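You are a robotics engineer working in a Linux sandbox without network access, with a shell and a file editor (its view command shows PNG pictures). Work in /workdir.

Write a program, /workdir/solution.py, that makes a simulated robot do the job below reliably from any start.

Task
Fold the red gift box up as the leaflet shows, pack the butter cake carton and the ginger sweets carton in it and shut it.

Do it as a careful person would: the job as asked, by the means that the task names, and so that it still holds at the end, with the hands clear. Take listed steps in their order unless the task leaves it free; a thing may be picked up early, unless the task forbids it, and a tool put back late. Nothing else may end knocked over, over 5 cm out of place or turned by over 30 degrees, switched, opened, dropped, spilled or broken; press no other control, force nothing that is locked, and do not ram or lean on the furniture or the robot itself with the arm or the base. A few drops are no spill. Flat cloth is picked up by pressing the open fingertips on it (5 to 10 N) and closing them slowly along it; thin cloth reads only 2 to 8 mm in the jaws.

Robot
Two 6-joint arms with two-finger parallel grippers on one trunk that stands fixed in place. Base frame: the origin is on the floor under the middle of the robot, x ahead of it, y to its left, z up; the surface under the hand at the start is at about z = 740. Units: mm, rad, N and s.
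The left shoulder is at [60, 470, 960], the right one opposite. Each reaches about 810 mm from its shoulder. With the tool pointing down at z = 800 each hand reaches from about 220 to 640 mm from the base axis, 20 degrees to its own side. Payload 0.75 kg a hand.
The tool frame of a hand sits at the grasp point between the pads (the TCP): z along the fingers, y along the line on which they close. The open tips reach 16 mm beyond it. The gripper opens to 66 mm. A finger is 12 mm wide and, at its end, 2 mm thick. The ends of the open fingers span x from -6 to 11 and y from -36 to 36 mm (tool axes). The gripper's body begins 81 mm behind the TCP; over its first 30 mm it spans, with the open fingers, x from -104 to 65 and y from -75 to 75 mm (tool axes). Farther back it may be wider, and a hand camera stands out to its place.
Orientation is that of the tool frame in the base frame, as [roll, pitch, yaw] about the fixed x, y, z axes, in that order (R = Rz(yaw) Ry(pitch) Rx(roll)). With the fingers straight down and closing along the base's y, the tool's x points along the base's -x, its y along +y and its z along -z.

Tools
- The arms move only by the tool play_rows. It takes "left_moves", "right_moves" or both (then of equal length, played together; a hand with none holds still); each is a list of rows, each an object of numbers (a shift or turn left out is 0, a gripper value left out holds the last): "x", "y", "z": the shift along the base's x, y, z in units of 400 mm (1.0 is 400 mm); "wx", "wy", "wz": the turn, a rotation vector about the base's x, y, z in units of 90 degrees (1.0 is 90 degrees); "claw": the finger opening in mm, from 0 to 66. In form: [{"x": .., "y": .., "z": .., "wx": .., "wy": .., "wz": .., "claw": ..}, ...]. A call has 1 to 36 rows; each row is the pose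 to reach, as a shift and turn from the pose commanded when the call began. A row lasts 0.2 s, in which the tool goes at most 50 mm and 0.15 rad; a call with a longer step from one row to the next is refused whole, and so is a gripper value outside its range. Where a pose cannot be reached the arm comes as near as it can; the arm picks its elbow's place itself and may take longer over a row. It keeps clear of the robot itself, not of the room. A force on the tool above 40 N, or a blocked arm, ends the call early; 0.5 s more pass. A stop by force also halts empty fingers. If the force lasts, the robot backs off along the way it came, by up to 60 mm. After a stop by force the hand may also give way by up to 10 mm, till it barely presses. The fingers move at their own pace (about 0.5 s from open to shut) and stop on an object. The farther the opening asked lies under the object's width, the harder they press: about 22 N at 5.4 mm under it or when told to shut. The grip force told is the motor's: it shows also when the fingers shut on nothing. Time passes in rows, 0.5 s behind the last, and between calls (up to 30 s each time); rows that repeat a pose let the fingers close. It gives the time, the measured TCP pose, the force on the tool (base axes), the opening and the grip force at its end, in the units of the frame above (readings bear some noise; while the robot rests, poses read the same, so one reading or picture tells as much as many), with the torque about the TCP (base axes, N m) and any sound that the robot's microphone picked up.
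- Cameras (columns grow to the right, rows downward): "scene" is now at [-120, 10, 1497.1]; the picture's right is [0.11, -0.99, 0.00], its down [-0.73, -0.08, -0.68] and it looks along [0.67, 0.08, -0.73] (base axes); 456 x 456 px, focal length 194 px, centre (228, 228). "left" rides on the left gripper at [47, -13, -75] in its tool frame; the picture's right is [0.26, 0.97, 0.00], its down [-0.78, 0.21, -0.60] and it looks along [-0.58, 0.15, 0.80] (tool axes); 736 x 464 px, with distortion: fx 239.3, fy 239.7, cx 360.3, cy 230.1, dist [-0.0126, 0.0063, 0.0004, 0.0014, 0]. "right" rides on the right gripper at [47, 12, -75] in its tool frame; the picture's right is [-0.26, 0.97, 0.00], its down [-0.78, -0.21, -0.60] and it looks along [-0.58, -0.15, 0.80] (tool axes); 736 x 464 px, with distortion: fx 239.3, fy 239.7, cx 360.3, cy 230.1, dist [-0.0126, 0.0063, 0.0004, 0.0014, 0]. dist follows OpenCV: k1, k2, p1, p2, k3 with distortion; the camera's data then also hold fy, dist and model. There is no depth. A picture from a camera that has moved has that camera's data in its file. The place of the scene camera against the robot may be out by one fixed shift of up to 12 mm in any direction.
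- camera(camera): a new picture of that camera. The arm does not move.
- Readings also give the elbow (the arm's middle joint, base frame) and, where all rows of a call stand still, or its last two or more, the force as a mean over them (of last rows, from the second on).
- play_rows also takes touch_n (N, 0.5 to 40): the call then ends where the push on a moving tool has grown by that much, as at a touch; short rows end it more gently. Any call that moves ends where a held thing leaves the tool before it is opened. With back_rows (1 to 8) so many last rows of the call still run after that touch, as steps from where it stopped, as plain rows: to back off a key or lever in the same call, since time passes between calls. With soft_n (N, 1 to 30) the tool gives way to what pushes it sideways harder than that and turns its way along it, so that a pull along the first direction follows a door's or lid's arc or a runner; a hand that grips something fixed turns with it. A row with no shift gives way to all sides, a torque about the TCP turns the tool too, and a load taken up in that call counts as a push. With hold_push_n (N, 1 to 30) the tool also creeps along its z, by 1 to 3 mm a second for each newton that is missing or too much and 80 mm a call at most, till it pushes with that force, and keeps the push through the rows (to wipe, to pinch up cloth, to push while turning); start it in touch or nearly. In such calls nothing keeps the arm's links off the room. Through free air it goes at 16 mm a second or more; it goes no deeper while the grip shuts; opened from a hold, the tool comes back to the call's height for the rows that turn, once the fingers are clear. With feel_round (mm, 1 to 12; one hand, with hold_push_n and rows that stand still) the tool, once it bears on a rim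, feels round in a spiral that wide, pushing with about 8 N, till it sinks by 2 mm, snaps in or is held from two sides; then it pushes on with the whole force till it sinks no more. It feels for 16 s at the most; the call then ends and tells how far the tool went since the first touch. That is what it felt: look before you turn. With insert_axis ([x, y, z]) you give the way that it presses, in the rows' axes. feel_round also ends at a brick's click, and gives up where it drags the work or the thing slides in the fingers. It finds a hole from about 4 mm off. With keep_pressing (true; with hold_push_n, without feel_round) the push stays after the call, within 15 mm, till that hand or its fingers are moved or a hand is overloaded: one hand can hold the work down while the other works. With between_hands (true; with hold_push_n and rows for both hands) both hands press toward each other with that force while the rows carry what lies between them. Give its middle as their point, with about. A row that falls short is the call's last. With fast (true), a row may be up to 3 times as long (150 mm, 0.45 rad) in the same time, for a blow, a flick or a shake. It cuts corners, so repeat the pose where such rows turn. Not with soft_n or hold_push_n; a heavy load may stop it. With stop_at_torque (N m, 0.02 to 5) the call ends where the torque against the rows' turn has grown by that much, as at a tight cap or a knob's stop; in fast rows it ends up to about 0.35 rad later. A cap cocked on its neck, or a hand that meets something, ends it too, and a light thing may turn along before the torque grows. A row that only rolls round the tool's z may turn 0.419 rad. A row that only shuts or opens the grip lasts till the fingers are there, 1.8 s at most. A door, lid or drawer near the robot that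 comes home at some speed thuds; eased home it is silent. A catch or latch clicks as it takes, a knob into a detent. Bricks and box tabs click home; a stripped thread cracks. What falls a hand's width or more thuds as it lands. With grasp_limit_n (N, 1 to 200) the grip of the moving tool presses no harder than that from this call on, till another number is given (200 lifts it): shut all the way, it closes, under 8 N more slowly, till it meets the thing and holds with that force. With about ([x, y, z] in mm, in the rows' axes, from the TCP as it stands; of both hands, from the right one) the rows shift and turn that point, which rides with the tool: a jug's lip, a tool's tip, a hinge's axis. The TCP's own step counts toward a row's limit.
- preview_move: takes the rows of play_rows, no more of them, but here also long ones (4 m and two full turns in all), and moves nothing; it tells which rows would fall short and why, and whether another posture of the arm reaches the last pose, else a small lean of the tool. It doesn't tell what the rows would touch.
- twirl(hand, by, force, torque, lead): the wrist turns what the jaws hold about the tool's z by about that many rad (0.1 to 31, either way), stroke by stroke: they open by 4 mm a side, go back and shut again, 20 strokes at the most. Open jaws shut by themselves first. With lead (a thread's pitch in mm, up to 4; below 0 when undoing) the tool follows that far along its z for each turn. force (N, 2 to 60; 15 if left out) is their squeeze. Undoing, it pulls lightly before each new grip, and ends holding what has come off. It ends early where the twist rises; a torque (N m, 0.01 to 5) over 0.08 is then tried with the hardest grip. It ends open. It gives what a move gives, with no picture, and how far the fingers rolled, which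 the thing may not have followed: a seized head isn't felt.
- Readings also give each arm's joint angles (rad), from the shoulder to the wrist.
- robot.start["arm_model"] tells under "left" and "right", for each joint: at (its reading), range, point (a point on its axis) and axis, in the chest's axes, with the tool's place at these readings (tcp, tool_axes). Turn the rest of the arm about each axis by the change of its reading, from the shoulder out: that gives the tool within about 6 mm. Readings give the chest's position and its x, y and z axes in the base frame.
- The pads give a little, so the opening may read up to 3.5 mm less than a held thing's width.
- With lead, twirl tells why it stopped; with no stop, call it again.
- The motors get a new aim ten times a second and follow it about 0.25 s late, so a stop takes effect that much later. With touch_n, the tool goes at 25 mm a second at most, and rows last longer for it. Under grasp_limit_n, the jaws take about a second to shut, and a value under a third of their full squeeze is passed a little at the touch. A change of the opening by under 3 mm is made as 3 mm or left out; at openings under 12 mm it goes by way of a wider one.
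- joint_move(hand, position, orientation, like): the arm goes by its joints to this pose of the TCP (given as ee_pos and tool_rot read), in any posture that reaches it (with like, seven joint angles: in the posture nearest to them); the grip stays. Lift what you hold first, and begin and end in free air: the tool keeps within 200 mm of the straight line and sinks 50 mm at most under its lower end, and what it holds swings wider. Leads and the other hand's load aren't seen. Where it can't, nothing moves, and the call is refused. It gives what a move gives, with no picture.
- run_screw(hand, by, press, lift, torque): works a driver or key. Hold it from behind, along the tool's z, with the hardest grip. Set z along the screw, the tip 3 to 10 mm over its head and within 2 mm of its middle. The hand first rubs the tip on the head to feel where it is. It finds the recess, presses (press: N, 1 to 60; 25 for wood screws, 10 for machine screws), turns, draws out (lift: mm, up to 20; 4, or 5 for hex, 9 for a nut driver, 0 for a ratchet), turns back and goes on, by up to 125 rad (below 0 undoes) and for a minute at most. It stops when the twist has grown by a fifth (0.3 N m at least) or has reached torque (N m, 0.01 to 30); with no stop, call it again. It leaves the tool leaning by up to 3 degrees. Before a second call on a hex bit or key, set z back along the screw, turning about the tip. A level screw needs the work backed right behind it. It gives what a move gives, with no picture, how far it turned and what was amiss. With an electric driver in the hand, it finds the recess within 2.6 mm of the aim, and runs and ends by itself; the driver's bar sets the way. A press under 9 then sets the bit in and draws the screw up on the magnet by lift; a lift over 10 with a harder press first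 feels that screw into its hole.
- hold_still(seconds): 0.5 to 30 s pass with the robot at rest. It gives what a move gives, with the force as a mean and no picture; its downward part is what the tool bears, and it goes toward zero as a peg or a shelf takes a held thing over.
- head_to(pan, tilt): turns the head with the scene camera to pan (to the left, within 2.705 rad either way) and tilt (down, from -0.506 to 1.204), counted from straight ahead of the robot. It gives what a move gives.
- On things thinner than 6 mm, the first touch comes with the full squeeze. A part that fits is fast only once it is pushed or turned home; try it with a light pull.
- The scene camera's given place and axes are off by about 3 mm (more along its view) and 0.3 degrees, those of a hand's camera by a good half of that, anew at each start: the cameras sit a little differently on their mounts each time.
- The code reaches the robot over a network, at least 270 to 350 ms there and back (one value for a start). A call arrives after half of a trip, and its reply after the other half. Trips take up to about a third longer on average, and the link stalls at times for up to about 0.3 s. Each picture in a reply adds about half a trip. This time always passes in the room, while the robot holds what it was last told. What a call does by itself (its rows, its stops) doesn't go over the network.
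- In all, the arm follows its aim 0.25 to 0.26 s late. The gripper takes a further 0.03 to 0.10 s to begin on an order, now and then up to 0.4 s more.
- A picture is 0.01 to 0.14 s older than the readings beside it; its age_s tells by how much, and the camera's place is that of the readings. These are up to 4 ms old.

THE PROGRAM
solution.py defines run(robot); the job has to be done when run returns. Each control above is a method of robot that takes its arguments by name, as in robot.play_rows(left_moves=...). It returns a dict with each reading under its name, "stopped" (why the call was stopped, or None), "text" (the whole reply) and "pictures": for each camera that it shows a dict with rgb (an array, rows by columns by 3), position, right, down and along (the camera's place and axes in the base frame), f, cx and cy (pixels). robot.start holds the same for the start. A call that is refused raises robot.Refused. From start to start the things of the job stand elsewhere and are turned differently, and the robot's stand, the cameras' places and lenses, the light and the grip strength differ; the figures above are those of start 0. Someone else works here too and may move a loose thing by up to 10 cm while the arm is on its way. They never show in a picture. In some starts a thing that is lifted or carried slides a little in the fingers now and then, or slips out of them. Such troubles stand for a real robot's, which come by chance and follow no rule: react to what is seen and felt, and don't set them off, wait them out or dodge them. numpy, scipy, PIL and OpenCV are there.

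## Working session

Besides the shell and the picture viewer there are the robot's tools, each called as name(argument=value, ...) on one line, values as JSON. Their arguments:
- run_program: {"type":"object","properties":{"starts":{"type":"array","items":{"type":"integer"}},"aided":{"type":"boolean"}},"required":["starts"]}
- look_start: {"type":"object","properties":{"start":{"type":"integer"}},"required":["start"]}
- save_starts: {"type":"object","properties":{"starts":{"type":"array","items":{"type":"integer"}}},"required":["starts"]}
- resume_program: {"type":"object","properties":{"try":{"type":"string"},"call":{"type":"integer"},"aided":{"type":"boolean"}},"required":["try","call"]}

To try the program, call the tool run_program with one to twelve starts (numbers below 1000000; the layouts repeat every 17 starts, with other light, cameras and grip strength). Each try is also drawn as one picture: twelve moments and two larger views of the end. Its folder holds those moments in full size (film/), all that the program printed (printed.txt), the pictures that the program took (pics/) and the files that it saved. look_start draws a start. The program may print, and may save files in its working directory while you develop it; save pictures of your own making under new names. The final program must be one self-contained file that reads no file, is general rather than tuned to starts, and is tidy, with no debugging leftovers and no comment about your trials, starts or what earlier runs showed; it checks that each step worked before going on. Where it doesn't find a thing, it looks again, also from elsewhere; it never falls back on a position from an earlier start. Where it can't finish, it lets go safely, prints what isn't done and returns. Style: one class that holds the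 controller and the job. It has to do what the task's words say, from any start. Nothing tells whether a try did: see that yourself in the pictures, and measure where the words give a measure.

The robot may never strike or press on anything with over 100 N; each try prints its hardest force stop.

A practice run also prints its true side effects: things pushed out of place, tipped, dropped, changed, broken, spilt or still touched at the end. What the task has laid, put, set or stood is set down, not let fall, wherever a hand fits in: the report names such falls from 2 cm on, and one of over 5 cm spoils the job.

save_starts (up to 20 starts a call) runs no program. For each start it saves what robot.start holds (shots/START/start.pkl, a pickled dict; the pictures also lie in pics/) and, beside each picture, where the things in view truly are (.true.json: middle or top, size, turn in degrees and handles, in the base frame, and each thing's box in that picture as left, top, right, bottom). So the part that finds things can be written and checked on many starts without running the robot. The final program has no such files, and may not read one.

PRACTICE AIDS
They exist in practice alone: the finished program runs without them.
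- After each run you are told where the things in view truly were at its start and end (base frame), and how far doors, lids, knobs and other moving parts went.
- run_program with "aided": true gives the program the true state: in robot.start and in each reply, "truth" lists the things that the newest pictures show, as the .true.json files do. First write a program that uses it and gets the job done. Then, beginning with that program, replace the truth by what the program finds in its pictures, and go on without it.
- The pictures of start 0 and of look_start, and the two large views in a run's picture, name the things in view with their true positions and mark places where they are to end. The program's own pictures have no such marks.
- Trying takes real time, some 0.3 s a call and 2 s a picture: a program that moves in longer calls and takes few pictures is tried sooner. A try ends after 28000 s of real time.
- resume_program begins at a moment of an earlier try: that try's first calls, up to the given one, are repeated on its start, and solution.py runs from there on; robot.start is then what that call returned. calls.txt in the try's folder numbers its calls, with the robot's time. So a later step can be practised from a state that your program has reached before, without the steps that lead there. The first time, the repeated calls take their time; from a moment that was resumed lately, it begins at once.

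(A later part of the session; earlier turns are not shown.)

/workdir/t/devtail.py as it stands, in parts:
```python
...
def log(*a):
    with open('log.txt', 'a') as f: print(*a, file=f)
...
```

run_program(starts=[2,3,4,10,12,16], aided=true)

```text
start 2: the program ran to its end; ended at 817 s after 439 calls; force stops 0; side effects: none; picture: runs/075_start2/film.png
truly, at the start (base frame, mm): red gift box middle [328.0, -98.0, 741.0], turned -78.0 degrees; butter cake carton middle [383.0, 240.0, 750.0], turned -178.0 degrees; red gift box inside top [332.0, -97.0, 743.0], turned -78.0 degrees; ginger sweets carton middle [348.0, -381.0, 749.0], turned 39.0 degrees; red gift box left back ear middle [389.0, 32.0, 741.0], turned to 0.0 degrees (shut 90.0, open 0.0); red gift box left wall top middle [295.0, 58.0, 741.0], turned to 0.0 degrees (shut 90.0, open 0.0); red gift box left outer wall middle [302.0, 24.0, 741.0], turned to -0.0 degrees (shut 90.0, open 0.0); red gift box left inner wall middle [287.0, 91.0, 741.0], turned to 0.0 degrees (shut 90.0, open 0.0); red gift box right inner wall middle [369.0, -288.0, 741.0], turned to 0.0 degrees (shut 90.0, open 0.0); red gift box left lid wing middle [477.0, 41.0, 741.0], turned to 0.0 degrees (shut 90.0, open 0.0); red gift box right wall top middle [362.0, -255.0, 741.0], turned to 0.0 degrees (shut 90.0, open 0.0); red gift box left front ear middle [219.0, -4.0, 741.0], turned to -0.0 degrees (shut 90.0, open 0.0); red gift box back wall middle [414.0, -80.0, 741.0], turned to -0.0 degrees (shut 90.0, open 0.0); red gift box right outer wall middle [355.0, -221.0, 741.0], turned to -0.0 degrees (shut 90.0, open 0.0); red gift box right back ear middle [437.0, -192.0, 741.0], turned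 to 0.0 degrees (shut 90.0, open 0.0); red gift box lid middle [499.0, -62.0, 741.0], turned to -0.0 degrees (shut 90.0, open 0.0)
truly, at the end (base frame, mm): red gift box middle [360.0, -2.0, 741.0], turned -91.0 degrees; butter cake carton middle [383.0, 325.0, 750.0], turned 180.0 degrees; red gift box inside top [364.0, -2.0, 743.0], turned -91.0 degrees; ginger sweets carton middle [349.0, -386.0, 749.0], turned -2.0 degrees; red gift box left inner wall middle [362.0, 155.0, 817.0], turned to 24.2 degrees (shut 90.0, open 0.0); red gift box right inner wall middle [358.0, -159.0, 816.0], turned to 25.3 degrees (shut 90.0, open 0.0); red gift box left wall top middle [362.0, 141.0, 786.0], turned to 1.4 degrees (shut 90.0, open 0.0); red gift box right lid wing middle [454.0, -108.0, 853.0], turned to -1.4 degrees (shut 90.0, open 0.0); red gift box right wall top middle [358.0, -145.0, 785.0], turned to 1.3 degrees (shut 90.0, open 0.0); red gift box left lid wing middle [456.0, 102.0, 853.0], turned to 0.5 degrees (shut 90.0, open 0.0); red gift box left outer wall middle [361.0, 115.0, 763.0], turned to 41.9 degrees (shut 90.0, open 0.0); red gift box right outer wall middle [358.0, -119.0, 762.0], turned to 41.1 degrees (shut 90.0, open 0.0); red gift box right back ear middle [401.0, -95.0, 778.0], turned to 83.8 degrees (shut 90.0, open 0.0); red gift box left back ear middle [404.0, 89.0, 778.0], turned to 87.8 degrees (shut 90.0, open 0.0); red gift box left front ear middle [321.0, 89.0, 777.0], turned to 89.7 degrees (shut 90.0, open 0.0); red gift box right front ear middle [319.0, -91.0, 777.0], turned to 90.7 degrees (shut 90.0, open 0.0)
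truly, parts that move: red gift box left back ear turns from 90 (shut) to 0 (open) degrees: 0 at the start, -22.8 to 169.5 on the way, 87.8 at the end; red gift box left wall top turns from 90 (shut) to 0 (open) degrees: 0 at the start, 0 to 13.1 on the way, 1.4 at the end; red gift box left outer wall turns from 90 (shut) to 0 (open) degrees: -0 at the start, -0 to 89.7 on the way, 41.9 at the end; red gift box left inner wall turns from 90 (shut) to 0 (open) degrees: 0 at the start, 0 to 51.4 on the way, 24.2 at the end; red gift box right inner wall turns from 90 (shut) to 0 (open) degrees: 0 at the start, -0.1 to 52.7 on the way, 25.3 at the end; red gift box left lid wing turns from 90 (shut) to 0 (open) degrees: 0 at the start, 0 to 0.5 on the way, 0.5 at the end; red gift box right wall top turns from 90 (shut) to 0 (open) degrees: 0 at the start, 0 to 5.5 on the way, 1.3 at the end; red gift box left front ear turns from 90 (shut) to 0 (open) degrees: -0 at the start, -22.9 to 172 on the way, 89.7 at the end
Could not lock the left inner wall: the front and back walls lean out
Could not lock the left inner wall: the front and back walls lean out
Could not lock the left inner wall: the front and back walls lean out
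Could not lock the left inner wall: the front and back walls lean out
Could not lock the left inner wall: the front and back walls lean out
Could not lock the left inner wall: the front and back walls lean out
Not done: lock the left inner wall; lock the right inner wall; pack the butter cake carton; pack the ginger sweets carton; fold the tuck flap; fold the right wing; fold the left wing; shut the lid

start 3: the program ran to its end; ended at 767 s after 422 calls; force stops 0; side effects: none; picture: runs/075_start3/film.png
truly, at the start (base frame, mm): red gift box middle [325.0, 187.0, 741.0], turned -97.0 degrees; butter cake carton middle [429.0, 436.0, 750.0], turned -25.0 degrees; red gift box inside top [329.0, 186.0, 743.0], turned -97.0 degrees; ginger sweets carton middle [364.0, -265.0, 749.0], turned -22.0 degrees; red gift box right inner wall middle [300.0, -6.0, 741.0], turned to 0.0 degrees (shut 90.0, open 0.0); red gift box right wall top middle [304.0, 28.0, 741.0], turned to 0.0 degrees (shut 90.0, open 0.0); red gift box right outer wall middle [309.0, 63.0, 741.0], turned to -0.0 degrees (shut 90.0, open 0.0); red gift box right front ear middle [224.0, 84.0, 741.0], turned to -0.0 degrees (shut 90.0, open 0.0); red gift box right back ear middle [396.0, 62.0, 741.0], turned to 0.0 degrees (shut 90.0, open 0.0); red gift box left outer wall middle [341.0, 311.0, 741.0], turned to -0.0 degrees (shut 90.0, open 0.0); red gift box left wall top middle [346.0, 345.0, 741.0], turned to 0.0 degrees (shut 90.0, open 0.0); red gift box left inner wall middle [350.0, 379.0, 741.0], turned to 0.0 degrees (shut 90.0, open 0.0); red gift box left front ear middle [254.0, 312.0, 741.0], turned to -0.0 degrees (shut 90.0, open 0.0); red gift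 box left back ear middle [426.0, 290.0, 741.0], turned to 0.0 degrees (shut 90.0, open 0.0); red gift box right lid wing middle [485.0, 60.0, 741.0], turned to 0.0 degrees (shut 90.0, open 0.0); red gift box front wall middle [238.0, 198.0, 741.0], turned to 0.0 degrees (shut 90.0, open 0.0)
truly, at the end (base frame, mm): red gift box middle [366.0, 9.0, 741.0], turned -90.0 degrees; butter cake carton middle [436.0, 462.0, 750.0], turned 1.0 degrees; red gift box inside top [370.0, 9.0, 743.0], turned -90.0 degrees; ginger sweets carton middle [365.0, -322.0, 749.0], turned 0.0 degrees; red gift box left inner wall middle [366.0, 164.0, 818.0], turned to 26.8 degrees (shut 90.0, open 0.0); red gift box right inner wall middle [366.0, -161.0, 804.0], turned to 25.4 degrees (shut 90.0, open 0.0); red gift box left wall top middle [366.0, 151.0, 786.0], turned to 1.4 degrees (shut 90.0, open 0.0); red gift box left lid wing middle [462.0, 114.0, 853.0], turned to 0.4 degrees (shut 90.0, open 0.0); red gift box right wall top middle [366.0, -142.0, 776.0], turned to 1.3 degrees (shut 90.0, open 0.0); red gift box right lid wing middle [463.0, -97.0, 853.0], turned to -1.4 degrees (shut 90.0, open 0.0); red gift box left outer wall middle [366.0, 125.0, 763.0], turned to 42.3 degrees (shut 90.0, open 0.0); red gift box left back ear middle [409.0, 100.0, 778.0], turned to 87.8 degrees (shut 90.0, open 0.0); red gift box right outer wall middle [366.0, -112.0, 758.0], turned to 30.8 degrees (shut 90.0, open 0.0); red gift box left front ear middle [326.0, 99.0, 777.0], turned to 90.0 degrees (shut 90.0, open 0.0); red gift box right back ear middle [409.0, -84.0, 778.0], turned to 82.7 degrees (shut 90.0, open 0.0); red gift box right front ear middle [326.0, -81.0, 777.0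], turned to 90.2 degrees (shut 90.0, open 0.0)
truly, parts that move: red gift box right inner wall turns from 90 (shut) to 0 (open) degrees: 0 at the start, -0.1 to 51.7 on the way, 25.4 at the end; red gift box right wall top turns from 90 (shut) to 0 (open) degrees: 0 at the start, 0 to 5.4 on the way, 1.3 at the end; red gift box right outer wall turns from 90 (shut) to 0 (open) degrees: -0 at the start, -0 to 88.7 on the way, 30.8 at the end; red gift box right front ear turns from 90 (shut) to 0 (open) degrees: -0 at the start, -7.3 to 172 on the way, 90.2 at the end; red gift box right back ear turns from 90 (shut) to 0 (open) degrees: 0 at the start, -8 to 160.8 on the way, 82.7 at the end; red gift box left outer wall turns from 90 (shut) to 0 (open) degrees: -0 at the start, -0 to 90.5 on the way, 42.3 at the end; red gift box left wall top turns from 90 (shut) to 0 (open) degrees: 0 at the start, 0 to 12.6 on the way, 1.4 at the end; red gift box left inner wall turns from 90 (shut) to 0 (open) degrees: 0 at the start, 0 to 55.3 on the way, 26.8 at the end
Could not lock the left inner wall: the front and back walls lean out
Could not lock the left inner wall: the front and back walls lean out
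Could not lock the left inner wall: the front and back walls lean out
Could not lock the left inner wall: the front and back walls lean out
Could not lock the left inner wall: the front and back walls lean out
Could not lock the left inner wall: the front and back walls lean out
Not done: lock the left inner wall; lock the right inner wall; pack the butter cake carton; pack the ginger sweets carton; fold the tuck flap; fold the right wing; fold the left wing; shut the lid

start 4: the program ran to its end; ended at 748 s after 427 calls; force stops 0; side effects: none; picture: runs/075_start4/film.png
truly, at the start (base frame, mm): red gift box middle [332.0, -28.0, 741.0], turned -121.0 degrees; butter cake carton middle [431.0, 266.0, 750.0], turned -5.0 degrees; red gift box inside top [335.0, -30.0, 743.0], turned -121.0 degrees; ginger sweets carton middle [438.0, -301.0, 749.0], turned -106.0 degrees; red gift box left front ear middle [316.0, 115.0, 741.0], turned to -0.0 degrees (shut 90.0, open 0.0); red gift box left outer wall middle [396.0, 79.0, 741.0], turned to -0.0 degrees (shut 90.0, open 0.0); red gift box left wall top middle [414.0, 109.0, 741.0], turned to 0.0 degrees (shut 90.0, open 0.0); red gift box left inner wall middle [432.0, 138.0, 741.0], turned to 0.0 degrees (shut 90.0, open 0.0); red gift box right back ear middle [347.0, -172.0, 741.0], turned to 0.0 degrees (shut 90.0, open 0.0); red gift box right lid wing middle [427.0, -209.0, 741.0], turned to 0.0 degrees (shut 90.0, open 0.0); red gift box front wall middle [256.0, 17.0, 741.0], turned to 0.0 degrees (shut 90.0, open 0.0); red gift box left back ear middle [465.0, 25.0, 741.0], turned to 0.0 degrees (shut 90.0, open 0.0); red gift box right wall top middle [249.0, -165.0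, 741.0], turned to 0.0 degrees (shut 90.0, open 0.0); red gift box right outer wall middle [267.0, -136.0, 741.0], turned to -0.0 degrees (shut 90.0, open 0.0); red gift box right inner wall middle [232.0, -195.0, 741.0], turned to 0.0 degrees (shut 90.0, open 0.0); red gift box back wall middle [407.0, -74.0, 741.0], turned to -0.0 degrees (shut 90.0, open 0.0)
truly, at the end (base frame, mm): red gift box middle [363.0, -2.0, 741.0], turned -90.0 degrees; butter cake carton middle [429.0, 324.0, 750.0], turned -1.0 degrees; red gift box inside top [367.0, -2.0, 743.0], turned -90.0 degrees; ginger sweets carton middle [434.0, -327.0, 749.0], turned 179.0 degrees; red gift box right inner wall middle [363.0, -165.0, 808.0], turned to 37.3 degrees (shut 90.0, open 0.0); red gift box left inner wall middle [363.0, 153.0, 818.0], turned to 27.3 degrees (shut 90.0, open 0.0); red gift box left wall top middle [363.0, 141.0, 786.0], turned to 1.4 degrees (shut 90.0, open 0.0); red gift box right wall top middle [363.0, -152.0, 777.0], turned to 1.3 degrees (shut 90.0, open 0.0); red gift box right lid wing middle [461.0, -107.0, 852.0], turned to -1.4 degrees (shut 90.0, open 0.0); red gift box left lid wing middle [460.0, 103.0, 853.0], turned to 0.5 degrees (shut 90.0, open 0.0); red gift box right outer wall middle [363.0, -122.0, 758.0], turned to 31.8 degrees (shut 90.0, open 0.0); red gift box left outer wall middle [363.0, 115.0, 763.0], turned to 42.0 degrees (shut 90.0, open 0.0); red gift box right back ear middle [406.0, -94.0, 778.0], turned to 84.2 degrees (shut 90.0, open 0.0); red gift box left back ear middle [406.0, 89.0, 778.0], turned to 87.9 degrees (shut 90.0, open 0.0); red gift box right front ear middle [323.0, -92.0, 777.0], turned to 89.8 degrees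 (shut 90.0, open 0.0); red gift box left front ear middle [323.0, 88.0, 777.0], turned to 89.8 degrees (shut 90.0, open 0.0)
truly, parts that move: red gift box left front ear turns from 90 (shut) to 0 (open) degrees: -0 at the start, -23 to 172 on the way, 89.8 at the end; red gift box left outer wall turns from 90 (shut) to 0 (open) degrees: -0 at the start, -0 to 90.1 on the way, 42 at the end; red gift box left wall top turns from 90 (shut) to 0 (open) degrees: 0 at the start, 0 to 7.3 on the way, 1.4 at the end; red gift box left inner wall turns from 90 (shut) to 0 (open) degrees: 0 at the start, 0 to 55.6 on the way, 27.3 at the end; red gift box right back ear turns from 90 (shut) to 0 (open) degrees: 0 at the start, -7.2 to 164.1 on the way, 84.2 at the end; red gift box right lid wing turns from 90 (shut) to 0 (open) degrees: 0 at the start, -3.2 to 0.5 on the way, -1.4 at the end; red gift box front wall turns from 90 (shut) to 0 (open) degrees: 0 at the start, 0 to 141.8 on the way, 74.8 at the end; red gift box left back ear turns from 90 (shut) to 0 (open) degrees: 0 at the start, -22.8 to 171.1 on the way, 87.9 at the end
Could not lock the left inner wall: the front and back walls lean out
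Could not lock the left inner wall: the front and back walls lean out
Could not lock the left inner wall: the front and back walls lean out
Could not lock the left inner wall: the front and back walls lean out
Could not lock the left inner wall: the front and back walls lean out
Could not lock the left inner wall: the front and back walls lean out
Not done: lock the left inner wall; lock the right inner wall; pack the butter cake carton; pack the ginger sweets carton; fold the tuck flap; fold the right wing; fold the left wing; shut the lid

start 10: the program ran to its end; ended at 1181 s after 713 calls; force stops 0; side effects: none; picture: runs/075_start10/film.png
truly, at the start (base frame, mm): red gift box middle [341.0, 92.0, 741.0], turned -59.0 degrees; butter cake carton middle [382.0, 403.0, 750.0], turned -149.0 degrees; red gift box inside top [345.0, 94.0, 743.0], turned -59.0 degrees; ginger sweets carton middle [348.0, -205.0, 749.0], turned 47.0 degrees; red gift box right front ear middle [327.0, -51.0, 741.0], turned to -0.0 degrees (shut 90.0, open 0.0); red gift box right outer wall middle [406.0, -14.0, 741.0], turned to -0.0 degrees (shut 90.0, open 0.0); red gift box right wall top middle [424.0, -44.0, 741.0], turned to 0.0 degrees (shut 90.0, open 0.0); red gift box right inner wall middle [442.0, -74.0, 741.0], turned to 0.0 degrees (shut 90.0, open 0.0); red gift box front wall middle [266.0, 47.0, 741.0], turned to 0.0 degrees (shut 90.0, open 0.0); red gift box right back ear middle [475.0, 39.0, 741.0], turned to 0.0 degrees (shut 90.0, open 0.0); red gift box back wall middle [417.0, 138.0, 741.0], turned to -0.0 degrees (shut 90.0, open 0.0); red gift box left back ear middle [356.0, 236.0, 741.0], turned to 0.0 degrees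 (shut 90.0, open 0.0); red gift box left lid wing middle [436.0, 273.0, 741.0], turned to 0.0 degrees (shut 90.0, open 0.0); red gift box left front ear middle [208.0, 146.0, 741.0], turned to -0.0 degrees (shut 90.0, open 0.0); red gift box left wall top middle [258.0, 229.0, 741.0], turned to 0.0 degrees (shut 90.0, open 0.0); red gift box left outer wall middle [276.0, 199.0, 741.0], turned to -0.0 degrees (shut 90.0, open 0.0)
truly, at the end (base frame, mm): red gift box middle [363.0, 1.0, 741.0], turned -91.0 degrees; butter cake carton middle [382.0, 403.0, 750.0], turned -149.0 degrees; red gift box inside top [367.0, 0.0, 743.0], turned -91.0 degrees; ginger sweets carton middle [346.0, -330.0, 749.0], turned -2.0 degrees; red gift box left inner wall middle [365.0, 157.0, 817.0], turned to 26.3 degrees (shut 90.0, open 0.0); red gift box right inner wall middle [360.0, -156.0, 817.0], turned to 26.9 degrees (shut 90.0, open 0.0); red gift box left wall top middle [365.0, 143.0, 786.0], turned to 1.4 degrees (shut 90.0, open 0.0); red gift box left lid wing middle [460.0, 104.0, 853.0], turned to 0.5 degrees (shut 90.0, open 0.0); red gift box right wall top middle [360.0, -143.0, 786.0], turned to 1.4 degrees (shut 90.0, open 0.0); red gift box right lid wing middle [457.0, -106.0, 853.0], turned to -1.4 degrees (shut 90.0, open 0.0); red gift box left outer wall middle [364.0, 117.0, 763.0], turned to 41.8 degrees (shut 90.0, open 0.0); red gift box right outer wall middle [361.0, -117.0, 762.0], turned to 41.5 degrees (shut 90.0, open 0.0); red gift box left back ear middle [407.0, 91.0, 778.0], turned to 86.3 degrees (shut 90.0, open 0.0); red gift box left front ear middle [324.0, 91.0, 777.0], turned to 89.2 degrees (shut 90.0, open 0.0); red gift box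 right back ear middle [404.0, -93.0, 778.0], turned to 83.9 degrees (shut 90.0, open 0.0); red gift box right front ear middle [321.0, -89.0, 777.0], turned to 90.0 degrees (shut 90.0, open 0.0)
truly, parts that move: red gift box right front ear turns from 90 (shut) to 0 (open) degrees: -0 at the start, -7.4 to 172 on the way, 90 at the end; red gift box right outer wall turns from 90 (shut) to 0 (open) degrees: -0 at the start, -0 to 89.3 on the way, 41.5 at the end; red gift box right wall top turns from 90 (shut) to 0 (open) degrees: 0 at the start, 0 to 5.5 on the way, 1.4 at the end; red gift box right inner wall turns from 90 (shut) to 0 (open) degrees: 0 at the start, -0.1 to 54.9 on the way, 26.9 at the end; red gift box front wall turns from 90 (shut) to 0 (open) degrees: 0 at the start, 0 to 141.9 on the way, 75 at the end; red gift box right back ear turns from 90 (shut) to 0 (open) degrees: 0 at the start, -7.9 to 162.7 on the way, 83.9 at the end; red gift box back wall turns from 90 (shut) to 0 (open) degrees: -0 at the start, -0 to 141.9 on the way, 70.6 at the end; red gift box left back ear turns from 90 (shut) to 0 (open) degrees: 0 at the start, -23.4 to 168.2 on the way, 86.3 at the end
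Could not measure the hands against the flat box: the views of the flat box do not agree
Could not measure the hands against the flat box: the views of the flat box do not agree
Could not lock the left inner wall: the front and back walls lean out
Could not lock the left inner wall: the front and back walls lean out
Could not lock the left inner wall: the front and back walls lean out
Could not lock the left inner wall: the front and back walls lean out
Could not lock the left inner wall: the front and back walls lean out
Could not lock the left inner wall: the front and back walls lean out
Not done: lock the left inner wall; lock the right inner wall; pack the butter cake carton; pack the ginger sweets carton; fold the tuck flap; fold the right wing; fold the left wing; shut the lid

start 12: the program ran to its end; ended at 714 s after 404 calls; force stops 0; side effects: none; picture: runs/075_start12/film.png
truly, at the start (base frame, mm): red gift box middle [302.0, 42.0, 741.0], turned -99.0 degrees; butter cake carton middle [320.0, 367.0, 750.0], turned 47.0 degrees; red gift box inside top [306.0, 41.0, 743.0], turned -99.0 degrees; ginger sweets carton middle [351.0, -249.0, 749.0], turned -1.0 degrees; red gift box right back ear middle [370.0, -85.0, 741.0], turned to 0.0 degrees (shut 90.0, open 0.0); red gift box right outer wall middle [282.0, -82.0, 741.0], turned to -0.0 degrees (shut 90.0, open 0.0); red gift box right wall top middle [277.0, -116.0, 741.0], turned to 0.0 degrees (shut 90.0, open 0.0); red gift box right inner wall middle [272.0, -150.0, 741.0], turned to 0.0 degrees (shut 90.0, open 0.0); red gift box right lid wing middle [458.0, -89.0, 741.0], turned to 0.0 degrees (shut 90.0, open 0.0); red gift box back wall middle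 [389.0, 28.0, 741.0], turned to -0.0 degrees (shut 90.0, open 0.0); red gift box left inner wall middle [331.0, 233.0, 741.0], turned to 0.0 degrees (shut 90.0, open 0.0); red gift box left wall top middle [326.0, 200.0, 741.0], turned to 0.0 degrees (shut 90.0, open 0.0); red gift box left outer wall middle [321.0, 165.0, 741.0], turned to -0.0 degrees (shut 90.0, open 0.0); red gift box left back ear middle [405.0, 142.0, 741.0], turned to 0.0 degrees (shut 90.0, open 0.0); red gift box lid middle [474.0, 15.0, 741.0], turned to -0.0 degrees (shut 90.0, open 0.0); red gift box front wall middle [215.0, 55.0, 741.0], turned to 0.0 degrees (shut 90.0, open 0.0)
truly, at the end (base frame, mm): red gift box middle [367.0, 2.0, 741.0], turned -89.0 degrees; butter cake carton middle [320.0, 367.0, 750.0], turned 47.0 degrees; red gift box inside top [371.0, 2.0, 743.0], turned -89.0 degrees; ginger sweets carton middle [351.0, -327.0, 749.0], turned -1.0 degrees; red gift box left inner wall middle [364.0, 158.0, 817.0], turned to 26.5 degrees (shut 90.0, open 0.0); red gift box right inner wall middle [370.0, -153.0, 818.0], turned to 26.7 degrees (shut 90.0, open 0.0); red gift box left wall top middle [364.0, 145.0, 786.0], turned to 1.4 degrees (shut 90.0, open 0.0); red gift box left lid wing middle [460.0, 109.0, 853.0], turned to 0.3 degrees (shut 90.0, open 0.0); red gift box right wall top middle [370.0, -140.0, 786.0], turned to 1.4 degrees (shut 90.0, open 0.0); red gift box right lid wing middle [465.0, -101.0, 853.0], turned to -1.4 degrees (shut 90.0, open 0.0); red gift box left outer wall middle [365.0, 119.0, 763.0], turned to 41.8 degrees (shut 90.0, open 0.0); red gift box right outer wall middle [369.0, -115.0, 763.0], turned to 42.0 degrees (shut 90.0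, open 0.0); red gift box left back ear middle [408.0, 93.0, 778.0], turned to 88.9 degrees (shut 90.0, open 0.0); red gift box left front ear middle [325.0, 91.0, 777.0], turned to 90.0 degrees (shut 90.0, open 0.0); red gift box right back ear middle [411.0, -89.0, 778.0], turned to 84.6 degrees (shut 90.0, open 0.0); red gift box right front ear middle [329.0, -88.0, 777.0], turned to 90.7 degrees (shut 90.0, open 0.0)
truly, parts that move: red gift box right back ear turns from 90 (shut) to 0 (open) degrees: 0 at the start, -8.5 to 164.3 on the way, 84.6 at the end; red gift box right outer wall turns from 90 (shut) to 0 (open) degrees: -0 at the start, -0 to 91.4 on the way, 42 at the end; red gift box right wall top turns from 90 (shut) to 0 (open) degrees: 0 at the start, 0 to 5.3 on the way, 1.4 at the end; red gift box right inner wall turns from 90 (shut) to 0 (open) degrees: 0 at the start, -0.2 to 54.3 on the way, 26.7 at the end; red gift box right lid wing turns from 90 (shut) to 0 (open) degrees: 0 at the start, -3.2 to 0.3 on the way, -1.4 at the end; red gift box back wall turns from 90 (shut) to 0 (open) degrees: -0 at the start, -0 to 142.3 on the way, 71.1 at the end; red gift box left inner wall turns from 90 (shut) to 0 (open) degrees: 0 at the start, 0 to 51.8 on the way, 26.5 at the end; red gift box left wall top turns from 90 (shut) to 0 (open) degrees: 0 at the start, 0 to 5.4 on the way, 1.4 at the end
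Could not lock the left inner wall: the front and back walls lean out
Could not lock the left inner wall: the front and back walls lean out
Could not lock the left inner wall: the front and back walls lean out
Could not lock the left inner wall: the front and back walls lean out
Could not lock the left inner wall: the front and back walls lean out
Could not lock the left inner wall: the front and back walls lean out
Not done: lock the left inner wall; lock the right inner wall; pack the butter cake carton; pack the ginger sweets carton; fold the tuck flap; fold the right wing; fold the left wing; shut the lid

start 16: the program ran to its end; ended at 727 s after 412 calls; force stops 0; side effects: none; picture: runs/075_start16/film.png
truly, at the start (base frame, mm): red gift box middle [428.0, -146.0, 741.0], turned -126.0 degrees; butter cake carton middle [467.0, 191.0, 750.0], turned -68.0 degrees; red gift box inside top [431.0, -148.0, 743.0], turned -126.0 degrees; ginger sweets carton middle [487.0, -438.0, 749.0], turned -63.0 degrees; red gift box right outer wall middle [354.0, -247.0, 741.0], turned to -0.0 degrees (shut 90.0, open 0.0); red gift box right wall top middle [333.0, -275.0, 741.0], turned to 0.0 degrees (shut 90.0, open 0.0); red gift box right front ear middle [290.0, -187.0, 741.0], turned to -0.0 degrees (shut 90.0, open 0.0); red gift box right inner wall middle [313.0, -302.0, 741.0], turned to 0.0 degrees (shut 90.0, open 0.0); red gift box right back ear middle [430.0, -290.0, 741.0], turned to 0.0 degrees (shut 90.0, open 0.0); red gift box front wall middle [357.0, -94.0, 741.0], turned to 0.0 degrees (shut 90.0, open 0.0); red gift box left front ear middle [426.0, -2.0, 741.0], turned to -0.0 degrees (shut 90.0, open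 0.0); red gift box back wall middle [499.0, -198.0, 741.0], turned to -0.0 degrees (shut 90.0, open 0.0); red gift box right lid wing middle [507.0, -334.0, 741.0], turned to 0.0 degrees (shut 90.0, open 0.0); red gift box left outer wall middle [502.0, -45.0, 741.0], turned to -0.0 degrees (shut 90.0, open 0.0); red gift box lid middle [569.0, -249.0, 741.0], turned to -0.0 degrees (shut 90.0, open 0.0); red gift box left wall top middle [523.0, -17.0, 741.0], turned to 0.0 degrees (shut 90.0, open 0.0)
truly, at the end (base frame, mm): red gift box middle [363.0, 3.0, 741.0], turned -89.0 degrees; butter cake carton middle [445.0, 323.0, 750.0], turned 0.0 degrees; red gift box inside top [367.0, 3.0, 743.0], turned -89.0 degrees; ginger sweets carton middle [487.0, -438.0, 749.0], turned -63.0 degrees; red gift box left inner wall middle [361.0, 160.0, 816.0], turned to 25.8 degrees (shut 90.0, open 0.0); red gift box right inner wall middle [366.0, -154.0, 816.0], turned to 27.6 degrees (shut 90.0, open 0.0); red gift box left wall top middle [361.0, 146.0, 785.0], turned to 1.4 degrees (shut 90.0, open 0.0); red gift box left lid wing middle [458.0, 110.0, 853.0], turned to 0.4 degrees (shut 90.0, open 0.0); red gift box right wall top middle [366.0, -141.0, 785.0], turned to 1.4 degrees (shut 90.0, open 0.0); red gift box right lid wing middle [462.0, -101.0, 853.0], turned to -1.4 degrees (shut 90.0, open 0.0); red gift box left outer wall middle [361.0, 120.0, 762.0], turned to 41.0 degrees (shut 90.0, open 0.0); green toddler t-shirt middle [450.0, 469.0, 762.0], its own corners (two of the hem, then the upper outer ends) [[495.0, 413.0, 756.0], [463.0, 416.0, 741.0], [478.0, 473.0, 741.0], [346.0, 416.0, 741.0]], the middle of its top edge [434.0, 504.0, 744.0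], 23% lying open; red gift box left back ear middle [405.0, 95.0, 778.0], turned to 86.2 degrees (shut 90.0, open 0.0); red gift box right outer wall middle [365.0, -115.0, 762.0], turned to 40.9 degrees (shut 90.0, open 0.0); red gift box left front ear middle [322.0, 92.0, 777.0], turned to 89.0 degrees (shut 90.0, open 0.0); red gift box right back ear middle [408.0, -89.0, 778.0], turned to 83.6 degrees (shut 90.0, open 0.0)
truly, parts that move: red gift box right outer wall turns from 90 (shut) to 0 (open) degrees: -0 at the start, -0 to 88.2 on the way, 40.9 at the end; red gift box right wall top turns from 90 (shut) to 0 (open) degrees: 0 at the start, 0 to 6.1 on the way, 1.4 at the end; red gift box right front ear turns from 90 (shut) to 0 (open) degrees: -0 at the start, -7.1 to 172 on the way, 89.4 at the end; red gift box right inner wall turns from 90 (shut) to 0 (open) degrees: 0 at the start, -0.1 to 56.4 on the way, 27.6 at the end; red gift box right back ear turns from 90 (shut) to 0 (open) degrees: 0 at the start, -7.6 to 163 on the way, 83.6 at the end; red gift box front wall turns from 90 (shut) to 0 (open) degrees: 0 at the start, 0 to 141.5 on the way, 74.8 at the end; red gift box left front ear turns from 90 (shut) to 0 (open) degrees: -0 at the start, -22.1 to 172 on the way, 89 at the end; red gift box back wall turns from 90 (shut) to 0 (open) degrees: -0 at the start, -0 to 141.1 on the way, 70.7 at the end
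Could not lock the left inner wall: the front and back walls lean out
Could not lock the left inner wall: the front and back walls lean out
Could not lock the left inner wall: the front and back walls lean out
Could not lock the left inner wall: the front and back walls lean out
Could not lock the left inner wall: the front and back walls lean out
Could not lock the left inner wall: the front and back walls lean out
Not done: lock the left inner wall; lock the right inner wall; pack the butter cake carton; pack the ginger sweets carton; fold the tuck flap; fold the right wing; fold the left wing; shut the lid
```

```bash
cd /workdir; cat > t/sum.sh <<'E'
#!/bin/bash
# sum.sh RUN: failures and the last step of each try
for d in /workdir/runs/$1*; do echo "# $(basename $d)"; grep -E "FAIL|REFUSED|!!" $d/log.txt | grep -Ev "heard: click|out of reach" | cut -c1-${W:-230} | head -${N:-8}; grep " == " $d/log.txt | tail -1 | cut -c1-150; done
E
chmod +x t/sum.sh; t/sum.sh 075
```

```text
# 075_start10
116 == FAIL RuntimeError('the views of the flat box do not agree') @calibrate/calibrate measure the hands against the flat box 176 x=341 yaw=-59
232 == FAIL RuntimeError('the views of the flat box do not agree') @calibrate/calibrate measure the hands against the flat box 350 x=341 yaw=-59
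644 == FAIL RuntimeError('the front and back walls lean out') @roll_side_in/require lock the left inner wall 1082 F=85 B=86 lbe=86 lo=42 li=26 rfe=93 rbe=86 ro=42 ri=27 rw=-2 x=367 yaw=-90
657 == FAIL RuntimeError('the front and back walls lean out') @roll_side_in/require lock the left inner wall 1100 F=87 B=86 lbe=86 lo=42 li=26 rfe=95 rbe=87 ro=42 ri=27 x=366 yaw=-90
670 == FAIL RuntimeError('the front and back walls lean out') @roll_side_in/require lock the left inner wall 1119 F=85 B=86 lbe=86 lo=42 li=26 rfe=94 rbe=86 ro=42 ri=27 x=365 yaw=-90
683 == FAIL RuntimeError('the front and back walls lean out') @roll_side_in/require lock the left inner wall 1137 F=87 B=86 lbe=86 lo=42 li=26 rfe=94 rbe=85 ro=42 ri=27 rw=-2 x=365 yaw=-90
696 == FAIL RuntimeError('the front and back walls lean out') @roll_side_in/require lock the left inner wall 1155 F=86 B=86 lbe=86 lo=42 li=26 rfe=96 rbe=87 ro=42 ri=27 x=364 yaw=-90
709 == FAIL RuntimeError('the front and back walls lean out') @roll_side_in/require lock the left inner wall 1173 F=84 B=84 lbe=86 lo=42 li=26 rfe=96 rbe=87 ro=42 ri=27 x=363 yaw=-91
709 == FAIL RuntimeError('the front and back walls lean out') @roll_side_in/require lock the left inner wall 1173 F=84 B=84 lbe=86 lo=42 li=26 rfe=96 
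# 075_start12
335 == FAIL RuntimeError('the front and back walls lean out') @roll_side_in/require lock the left inner wall 617 F=83 B=87 L=-4 lo=42 li=26 rfe=94 ro=43 ri=27 rw=-3 x=369 y=3 yaw=-88
348 == FAIL RuntimeError('the front and back walls lean out') @roll_side_in/require lock the left inner wall 635 F=86 L=-6 lo=42 li=26 rfe=95 ro=43 ri=27 rw=-3 x=369 y=3 yaw=-88
361 == FAIL RuntimeError('the front and back walls lean out') @roll_side_in/require lock the left inner wall 653 F=87 B=87 lo=42 li=26 rfe=95 ro=43 ri=27 rw=-2 x=368 yaw=-88
374 == FAIL RuntimeError('the front and back walls lean out') @roll_side_in/require lock the left inner wall 671 F=86 B=87 L=-2 lo=42 li=26 rfe=95 ro=43 ri=27 rw=-2 x=368 yaw=-88
387 == FAIL RuntimeError('the front and back walls lean out') @roll_side_in/require lock the left inner wall 689 F=85 B=86 lo=42 li=26 rfe=97 ro=43 ri=27 rw=-2 x=368 yaw=-89
400 == FAIL RuntimeError('the front and back walls lean out') @roll_side_in/require lock the left inner wall 707 F=86 L=-8 lo=42 li=26 rfe=95 rbe=86 ro=42 ri=27 rw=-3 x=367 yaw=-89
400 == FAIL RuntimeError('the front and back walls lean out') @roll_side_in/require lock the left inner wall 707 F=86 L=-8 lo=42 li=26 rfe=95 rbe=86 r
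# 075_start16
343 == FAIL RuntimeError('the front and back walls lean out') @roll_side_in/require lock the left inner wall 630 F=87 B=85 lbe=86 lo=41 li=26 rbe=85 ro=41 ri=28 x=366 y=3 yaw=-88
356 == FAIL RuntimeError('the front and back walls lean out') @roll_side_in/require lock the left inner wall 648 B=86 lbe=86 lo=41 li=26 rfe=93 rbe=85 ro=41 ri=28 x=365 y=3 yaw=-89
369 == FAIL RuntimeError('the front and back walls lean out') @roll_side_in/require lock the left inner wall 666 B=85 lbe=86 lo=41 li=26 rfe=93 rbe=85 ro=41 ri=28 x=365 y=3 yaw=-89
382 == FAIL RuntimeError('the front and back walls lean out') @roll_side_in/require lock the left inner wall 683 B=86 lbe=86 lo=41 li=26 rfe=93 rbe=85 ro=41 ri=28 x=364 y=3 yaw=-89
395 == FAIL RuntimeError('the front and back walls lean out') @roll_side_in/require lock the left inner wall 701 B=86 lbe=86 lo=41 li=26 rbe=84 ro=41 ri=28 x=364 y=3 yaw=-89
408 == FAIL RuntimeError('the front and back walls lean out') @roll_side_in/require lock the left inner wall 719 B=87 lbe=86 lo=41 li=26 rbe=84 ro=41 ri=28 rw=-2 x=363 y=3 yaw=-89
408 == FAIL RuntimeError('the front and back walls lean out') @roll_side_in/require lock the left inner wall 719 B=87 lbe=86 lo=41 li=26 rbe=84 ro=41 
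# 075_start2
370 == FAIL RuntimeError('the front and back walls lean out') @roll_side_in/require lock the left inner wall 712 F=86 B=84 lo=42 li=24 rbe=87 ro=41 ri=25 x=365 yaw=-89
383 == FAIL RuntimeError('the front and back walls lean out') @roll_side_in/require lock the left inner wall 732 F=85 B=84 lo=42 li=24 rfe=94 rbe=86 ro=41 ri=25 x=364 yaw=-89
396 == FAIL RuntimeError('the front and back walls lean out') @roll_side_in/require lock the left inner wall 751 F=85 B=85 lo=42 li=24 rfe=94 rbe=86 ro=41 ri=25 x=364 yaw=-90
409 == FAIL RuntimeError('the front and back walls lean out') @roll_side_in/require lock the left inner wall 770 F=87 B=86 lo=42 li=24 rfe=94 rbe=86 ro=41 ri=25 x=362 yaw=-90
422 == FAIL RuntimeError('the front and back walls lean out') @roll_side_in/require lock the left inner wall 790 F=85 B=84 lo=42 li=24 rfe=95 rbe=87 ro=41 ri=25 x=362 yaw=-90
435 == FAIL RuntimeError('the front and back walls lean out') @roll_side_in/require lock the left inner wall 809 F=86 B=84 lo=42 li=24 rfe=96 rbe=87 ro=41 ri=25 x=360 yaw=-91
435 == FAIL RuntimeError('the front and back walls lean out') @roll_side_in/require lock the left inner wall 809 F=86 B=84 lo=42 li=24 rfe=96 rbe=87 r
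# 075_start3
353 == FAIL RuntimeError('the front and back walls lean out') @roll_side_in/require lock the left inner wall 666 F=87 L=-6 lo=43 li=27 rbe=84 ro=38 ri=25 rw=-3 x=371 y=9 yaw=-89
366 == FAIL RuntimeError('the front and back walls lean out') @roll_side_in/require lock the left inner wall 684 B=87 lo=42 li=27 rbe=86 ro=38 ri=25 rw=-2 x=370 y=9 yaw=-89
379 == FAIL RuntimeError('the front and back walls lean out') @roll_side_in/require lock the left inner wall 703 F=87 B=86 lo=42 li=27 rbe=83 ro=38 ri=25 x=370 y=9 yaw=-89
392 == FAIL RuntimeError('the front and back walls lean out') @roll_side_in/require lock the left inner wall 722 F=87 B=84 lo=42 li=27 rfe=96 rbe=86 ro=38 ri=25 x=369 y=9 yaw=-89
405 == FAIL RuntimeError('the front and back walls lean out') @roll_side_in/require lock the left inner wall 740 F=86 B=86 lo=42 li=27 rfe=95 rbe=85 ro=38 ri=25 x=368 y=9 yaw=-89
418 == FAIL RuntimeError('the front and back walls lean out') @roll_side_in/require lock the left inner wall 759 L=-8 lo=42 li=27 rfe=93 rbe=85 ro=28 ri=25 rw=-3 x=366 y=9 yaw=-90
418 == FAIL RuntimeError('the front and back walls lean out') @roll_side_in/require lock the left inner wall 759 L=-8 lo=42 li=27 rfe=93 rbe=85 ro=28 
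# 075_start4
358 == FAIL RuntimeError('the front and back walls lean out') @roll_side_in/require lock the left inner wall 652 F=86 L=-10 lo=42 li=27 rbe=86 ro=32 ri=37 rw=-3 x=367 yaw=-89
371 == FAIL RuntimeError('the front and back walls lean out') @roll_side_in/require lock the left inner wall 670 F=87 L=-5 lo=42 li=27 rfe=93 ro=32 ri=37 rw=-2 x=366 yaw=-89
384 == FAIL RuntimeError('the front and back walls lean out') @roll_side_in/require lock the left inner wall 688 F=86 L=-6 lo=42 li=27 rfe=94 rbe=87 ro=32 ri=37 rw=-2 x=365 yaw=-89
397 == FAIL RuntimeError('the front and back walls lean out') @roll_side_in/require lock the left inner wall 705 F=86 L=-4 lo=42 li=27 rfe=94 ro=32 ri=37 rw=-2 x=364 yaw=-90
410 == FAIL RuntimeError('the front and back walls lean out') @roll_side_in/require lock the left inner wall 723 L=-8 lo=42 li=27 rbe=86 ro=32 ri=37 rw=-3 x=364 yaw=-90
423 == FAIL RuntimeError('the front and back walls lean out') @roll_side_in/require lock the left inner wall 741 F=87 L=-8 lo=42 li=27 rbe=86 ro=32 ri=37 rw=-3 x=363 yaw=-90
423 == FAIL RuntimeError('the front and back walls lean out') @roll_side_in/require lock the left inner wall 741 F=87 L=-8 lo=42 li=27 rbe=86 ro=32 ri
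```

```bash
cd /workdir && wc -l src/* && cat src/h_steps.py src/z_run.py
```

```text
  272 src/a_geometry.py
  302 src/b_vision.py
  199 src/c_motion.py
   65 src/d_seeing.py
  243 src/e_job.py
  116 src/f_cartons.py
   74 src/g_lid.py
  139 src/h_steps.py
    4 src/z_run.py
 1414 total

    # ------------------------------------------------------------ the steps

    def fold(self, hand, expected, action, *arguments):
        """Has a hand carry out an action that is to bring some folds to given angles, and looks at the result."""
        self.rest(hand)
        self.expected = expected
        action(hand, *arguments)
        self.rest(hand)
        self.look()

    def lift_edge(self, hand, name):
        for _ in range(3):
            if self.free_edge(hand, name)[0][2] < 13:
                self.fold(hand, {name: 25}, self.flick, name)
        require(self.free_edge(hand, name)[0][2] >= 13, f"the {name} panel lies flat")

    def stand_wall(self, wall):
        if self.box[wall] > 55:
            return
        if wall == "back":
            self.hold("right", ON_BACK_WALL, NEAR_PLACE)
        else:
            unturned = np.clip(self.box["yaw"] - TURNED_PLACE["yaw"], 0, 20)
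            self.hold("right", ON_FRONT_FLOOR, {**FAR_PLACE, "x": FAR_PLACE["x"] + 3.2 * unturned})
        self.lift_edge("left", f"left {wall} ear")
        self.fold("left", {wall: 72, f"left {wall} ear": 4}, self.fold_wall, wall)
        require(self.box[wall] > 55, f"the {wall} wall has fallen back")

    def turn_ear_in(self, hand, wall):
        ear = f"{hand} {wall} ear"
        self.hold(OTHER[hand], BETWEEN_EARS, FAR_PLACE if wall == "front" else WORK_PLACE)
        self.fold(hand, {ear: 88, wall: 72}, self.fold_ear, wall)
        require(self.box[ear] > 70, f"the {ear} has sprung back")
        self.box[ear] = 87

    def stand_side(self, hand):
        outer, inner = f"{hand} outer", f"{hand} inner"
        self.hold(OTHER[hand], BETWEEN_EARS, WORK_PLACE)
        self.lift_edge(hand, inner)
        self.fold(hand, {outer: 42, inner: 26}, self.raise_side)
        require(self.box[outer] > 30, f"the {outer} wall has fallen back")

    def roll_side_in(self, hand):
        other, clicks = OTHER[hand], self.clicks
        locked = {f"{hand} {part}": 90 for part in ("outer", "top", "inner")}
        self.rest(*HANDS)
        if self.loose:
            self.press_ears(other)
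            require(min(self.box[wall] for wall in WALLS) > 80, "the front and back walls lean out")
        else:
            self.press_ridge(other)
        self.fold(hand, locked, self.lock_side)
        rolled = sum(self.box[name] for name in locked)
        require(self.box[f"{hand} outer"] > 78 and (self.clicks > clicks or rolled > 250), f"the {hand} wall is not locked")
        self.box.update(locked, **dict.fromkeys([*WALLS, f"{hand} front ear", f"{hand} back ear"], 90))
        self.loose = ()

    def crease_tuck(self):
        self.press_ridge("left")
        self.fold("right", {"tuck": 60, "lid": 0}, self.fold_tuck)
        require(self.box["tuck"] > 42, "the tuck flap has sprung back")

    def crease_wing(self, hand):
        wing = f"{hand} wing"
        self.rest(hand)
        self.press_ridge(OTHER[hand], *(CLEAR_OF_WING if hand == "left" else ()))
        self.fold(hand, {wing: 92}, self.fold_wing)
        require(self.box[wing] > 75, f"the {wing} has sprung back")
        self.box[wing] = 92

    def close_lid(self):
        if self.box["lid"] < 80:
            self.press_ridge("right", *CLEAR_OF_WING)
            self.expected = {"lid": 90, "tuck": 90}
            self.shut("left")
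            self.rest(*HANDS)
            self.look()
        require(self.box["lid"] > 80, "the lid stands open")

    def steps(self):
        """The job in the leaflet's order: what each step is for, and the step."""
        yield "measure the hands against the flat box", self.calibrate
        for name in CARTONS:
            yield f"get the {name} carton out of the way", partial(self.make_room, name)
        yield "lay the flat box square", self.square_blank
        for wall in ("back", "front"):
            yield f"fold the {wall} wall up", partial(self.stand_wall, wall)
        for hand, wall in (("left", "front"), ("left", "back"), ("right", "back"), ("right", "front")):
            yield f"fold the {hand} {wall} ear in", partial(self.turn_ear_in, hand, wall)
        for hand in ("right", "left"):
            yield f"fold the {hand} outer wall up", partial(self.stand_side, hand)
        for hand in HANDS:
            yield f"lock the {hand} inner wall", partial(self.roll_side_in, hand)
        for name in CARTONS:
            yield f"pack the {name} carton", partial(self.pack, name)
        yield "fold the tuck flap", self.crease_tuck
        for hand in ("right", "left"):
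            yield f"fold the {hand} wing", partial(self.crease_wing, hand)
        yield "shut the lid", self.close_lid

    def let_go(self):
        """Sets down a carton that is still held, draws the hands back along their fingers and takes them away."""
        away = sorted((hand for hand in HANDS if not self.resting(hand)), key=lambda hand: bool(self.duty[hand]))
        (carrier, place), self.carrying = self.carrying or (None, None), None
        self.duty = dict.fromkeys(HANDS)
        self.take_stock()
        for hand in away:
            goal = self.goal[hand]
            if hand == carrier and self.holds_carton(hand):
                lifted = goal._replace(point=np.r_[goal.point[:2], TABLE + 95], claw=0)
                self.go(hand, [goal._replace(claw=0), lifted, self.over(hand, place, 85, 0)])
                self.put_down(hand, place)
            else:
                opened = goal._replace(claw=min(goal.claw + 10, 66))
                self.go(hand, [opened] * 2 + [opened._replace(point=goal.point - 80 * goal.axes[:, 2] + 15 * UP)], 10)
            self.rest(hand)
        self.rest(*HANDS)

    def run(self):
        steps = list(self.steps())
        while self.finished < len(steps) and self.attempt < ATTEMPTS:
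            purpose, step = steps[self.finished]
            try:
                if self.attempt:
                    self.let_go()
                if self.attempt and self.finished:
                    self.look()
                step()
                self.finished, self.attempt = self.finished + 1, 0
            except (RuntimeError, self.robot.Refused) as problem:
                print(f"Could not {purpose}: {problem}")
                self.attempt += 1
        if self.finished == len(steps):
            print("The box is folded, packed and shut.")
            return
        print("Not done:", "; ".join(purpose for purpose, _ in steps[self.finished:]))
        with suppress(RuntimeError, self.robot.Refused):
            self.let_go()


def run(robot):
    GiftBoxJob(robot).run()
```

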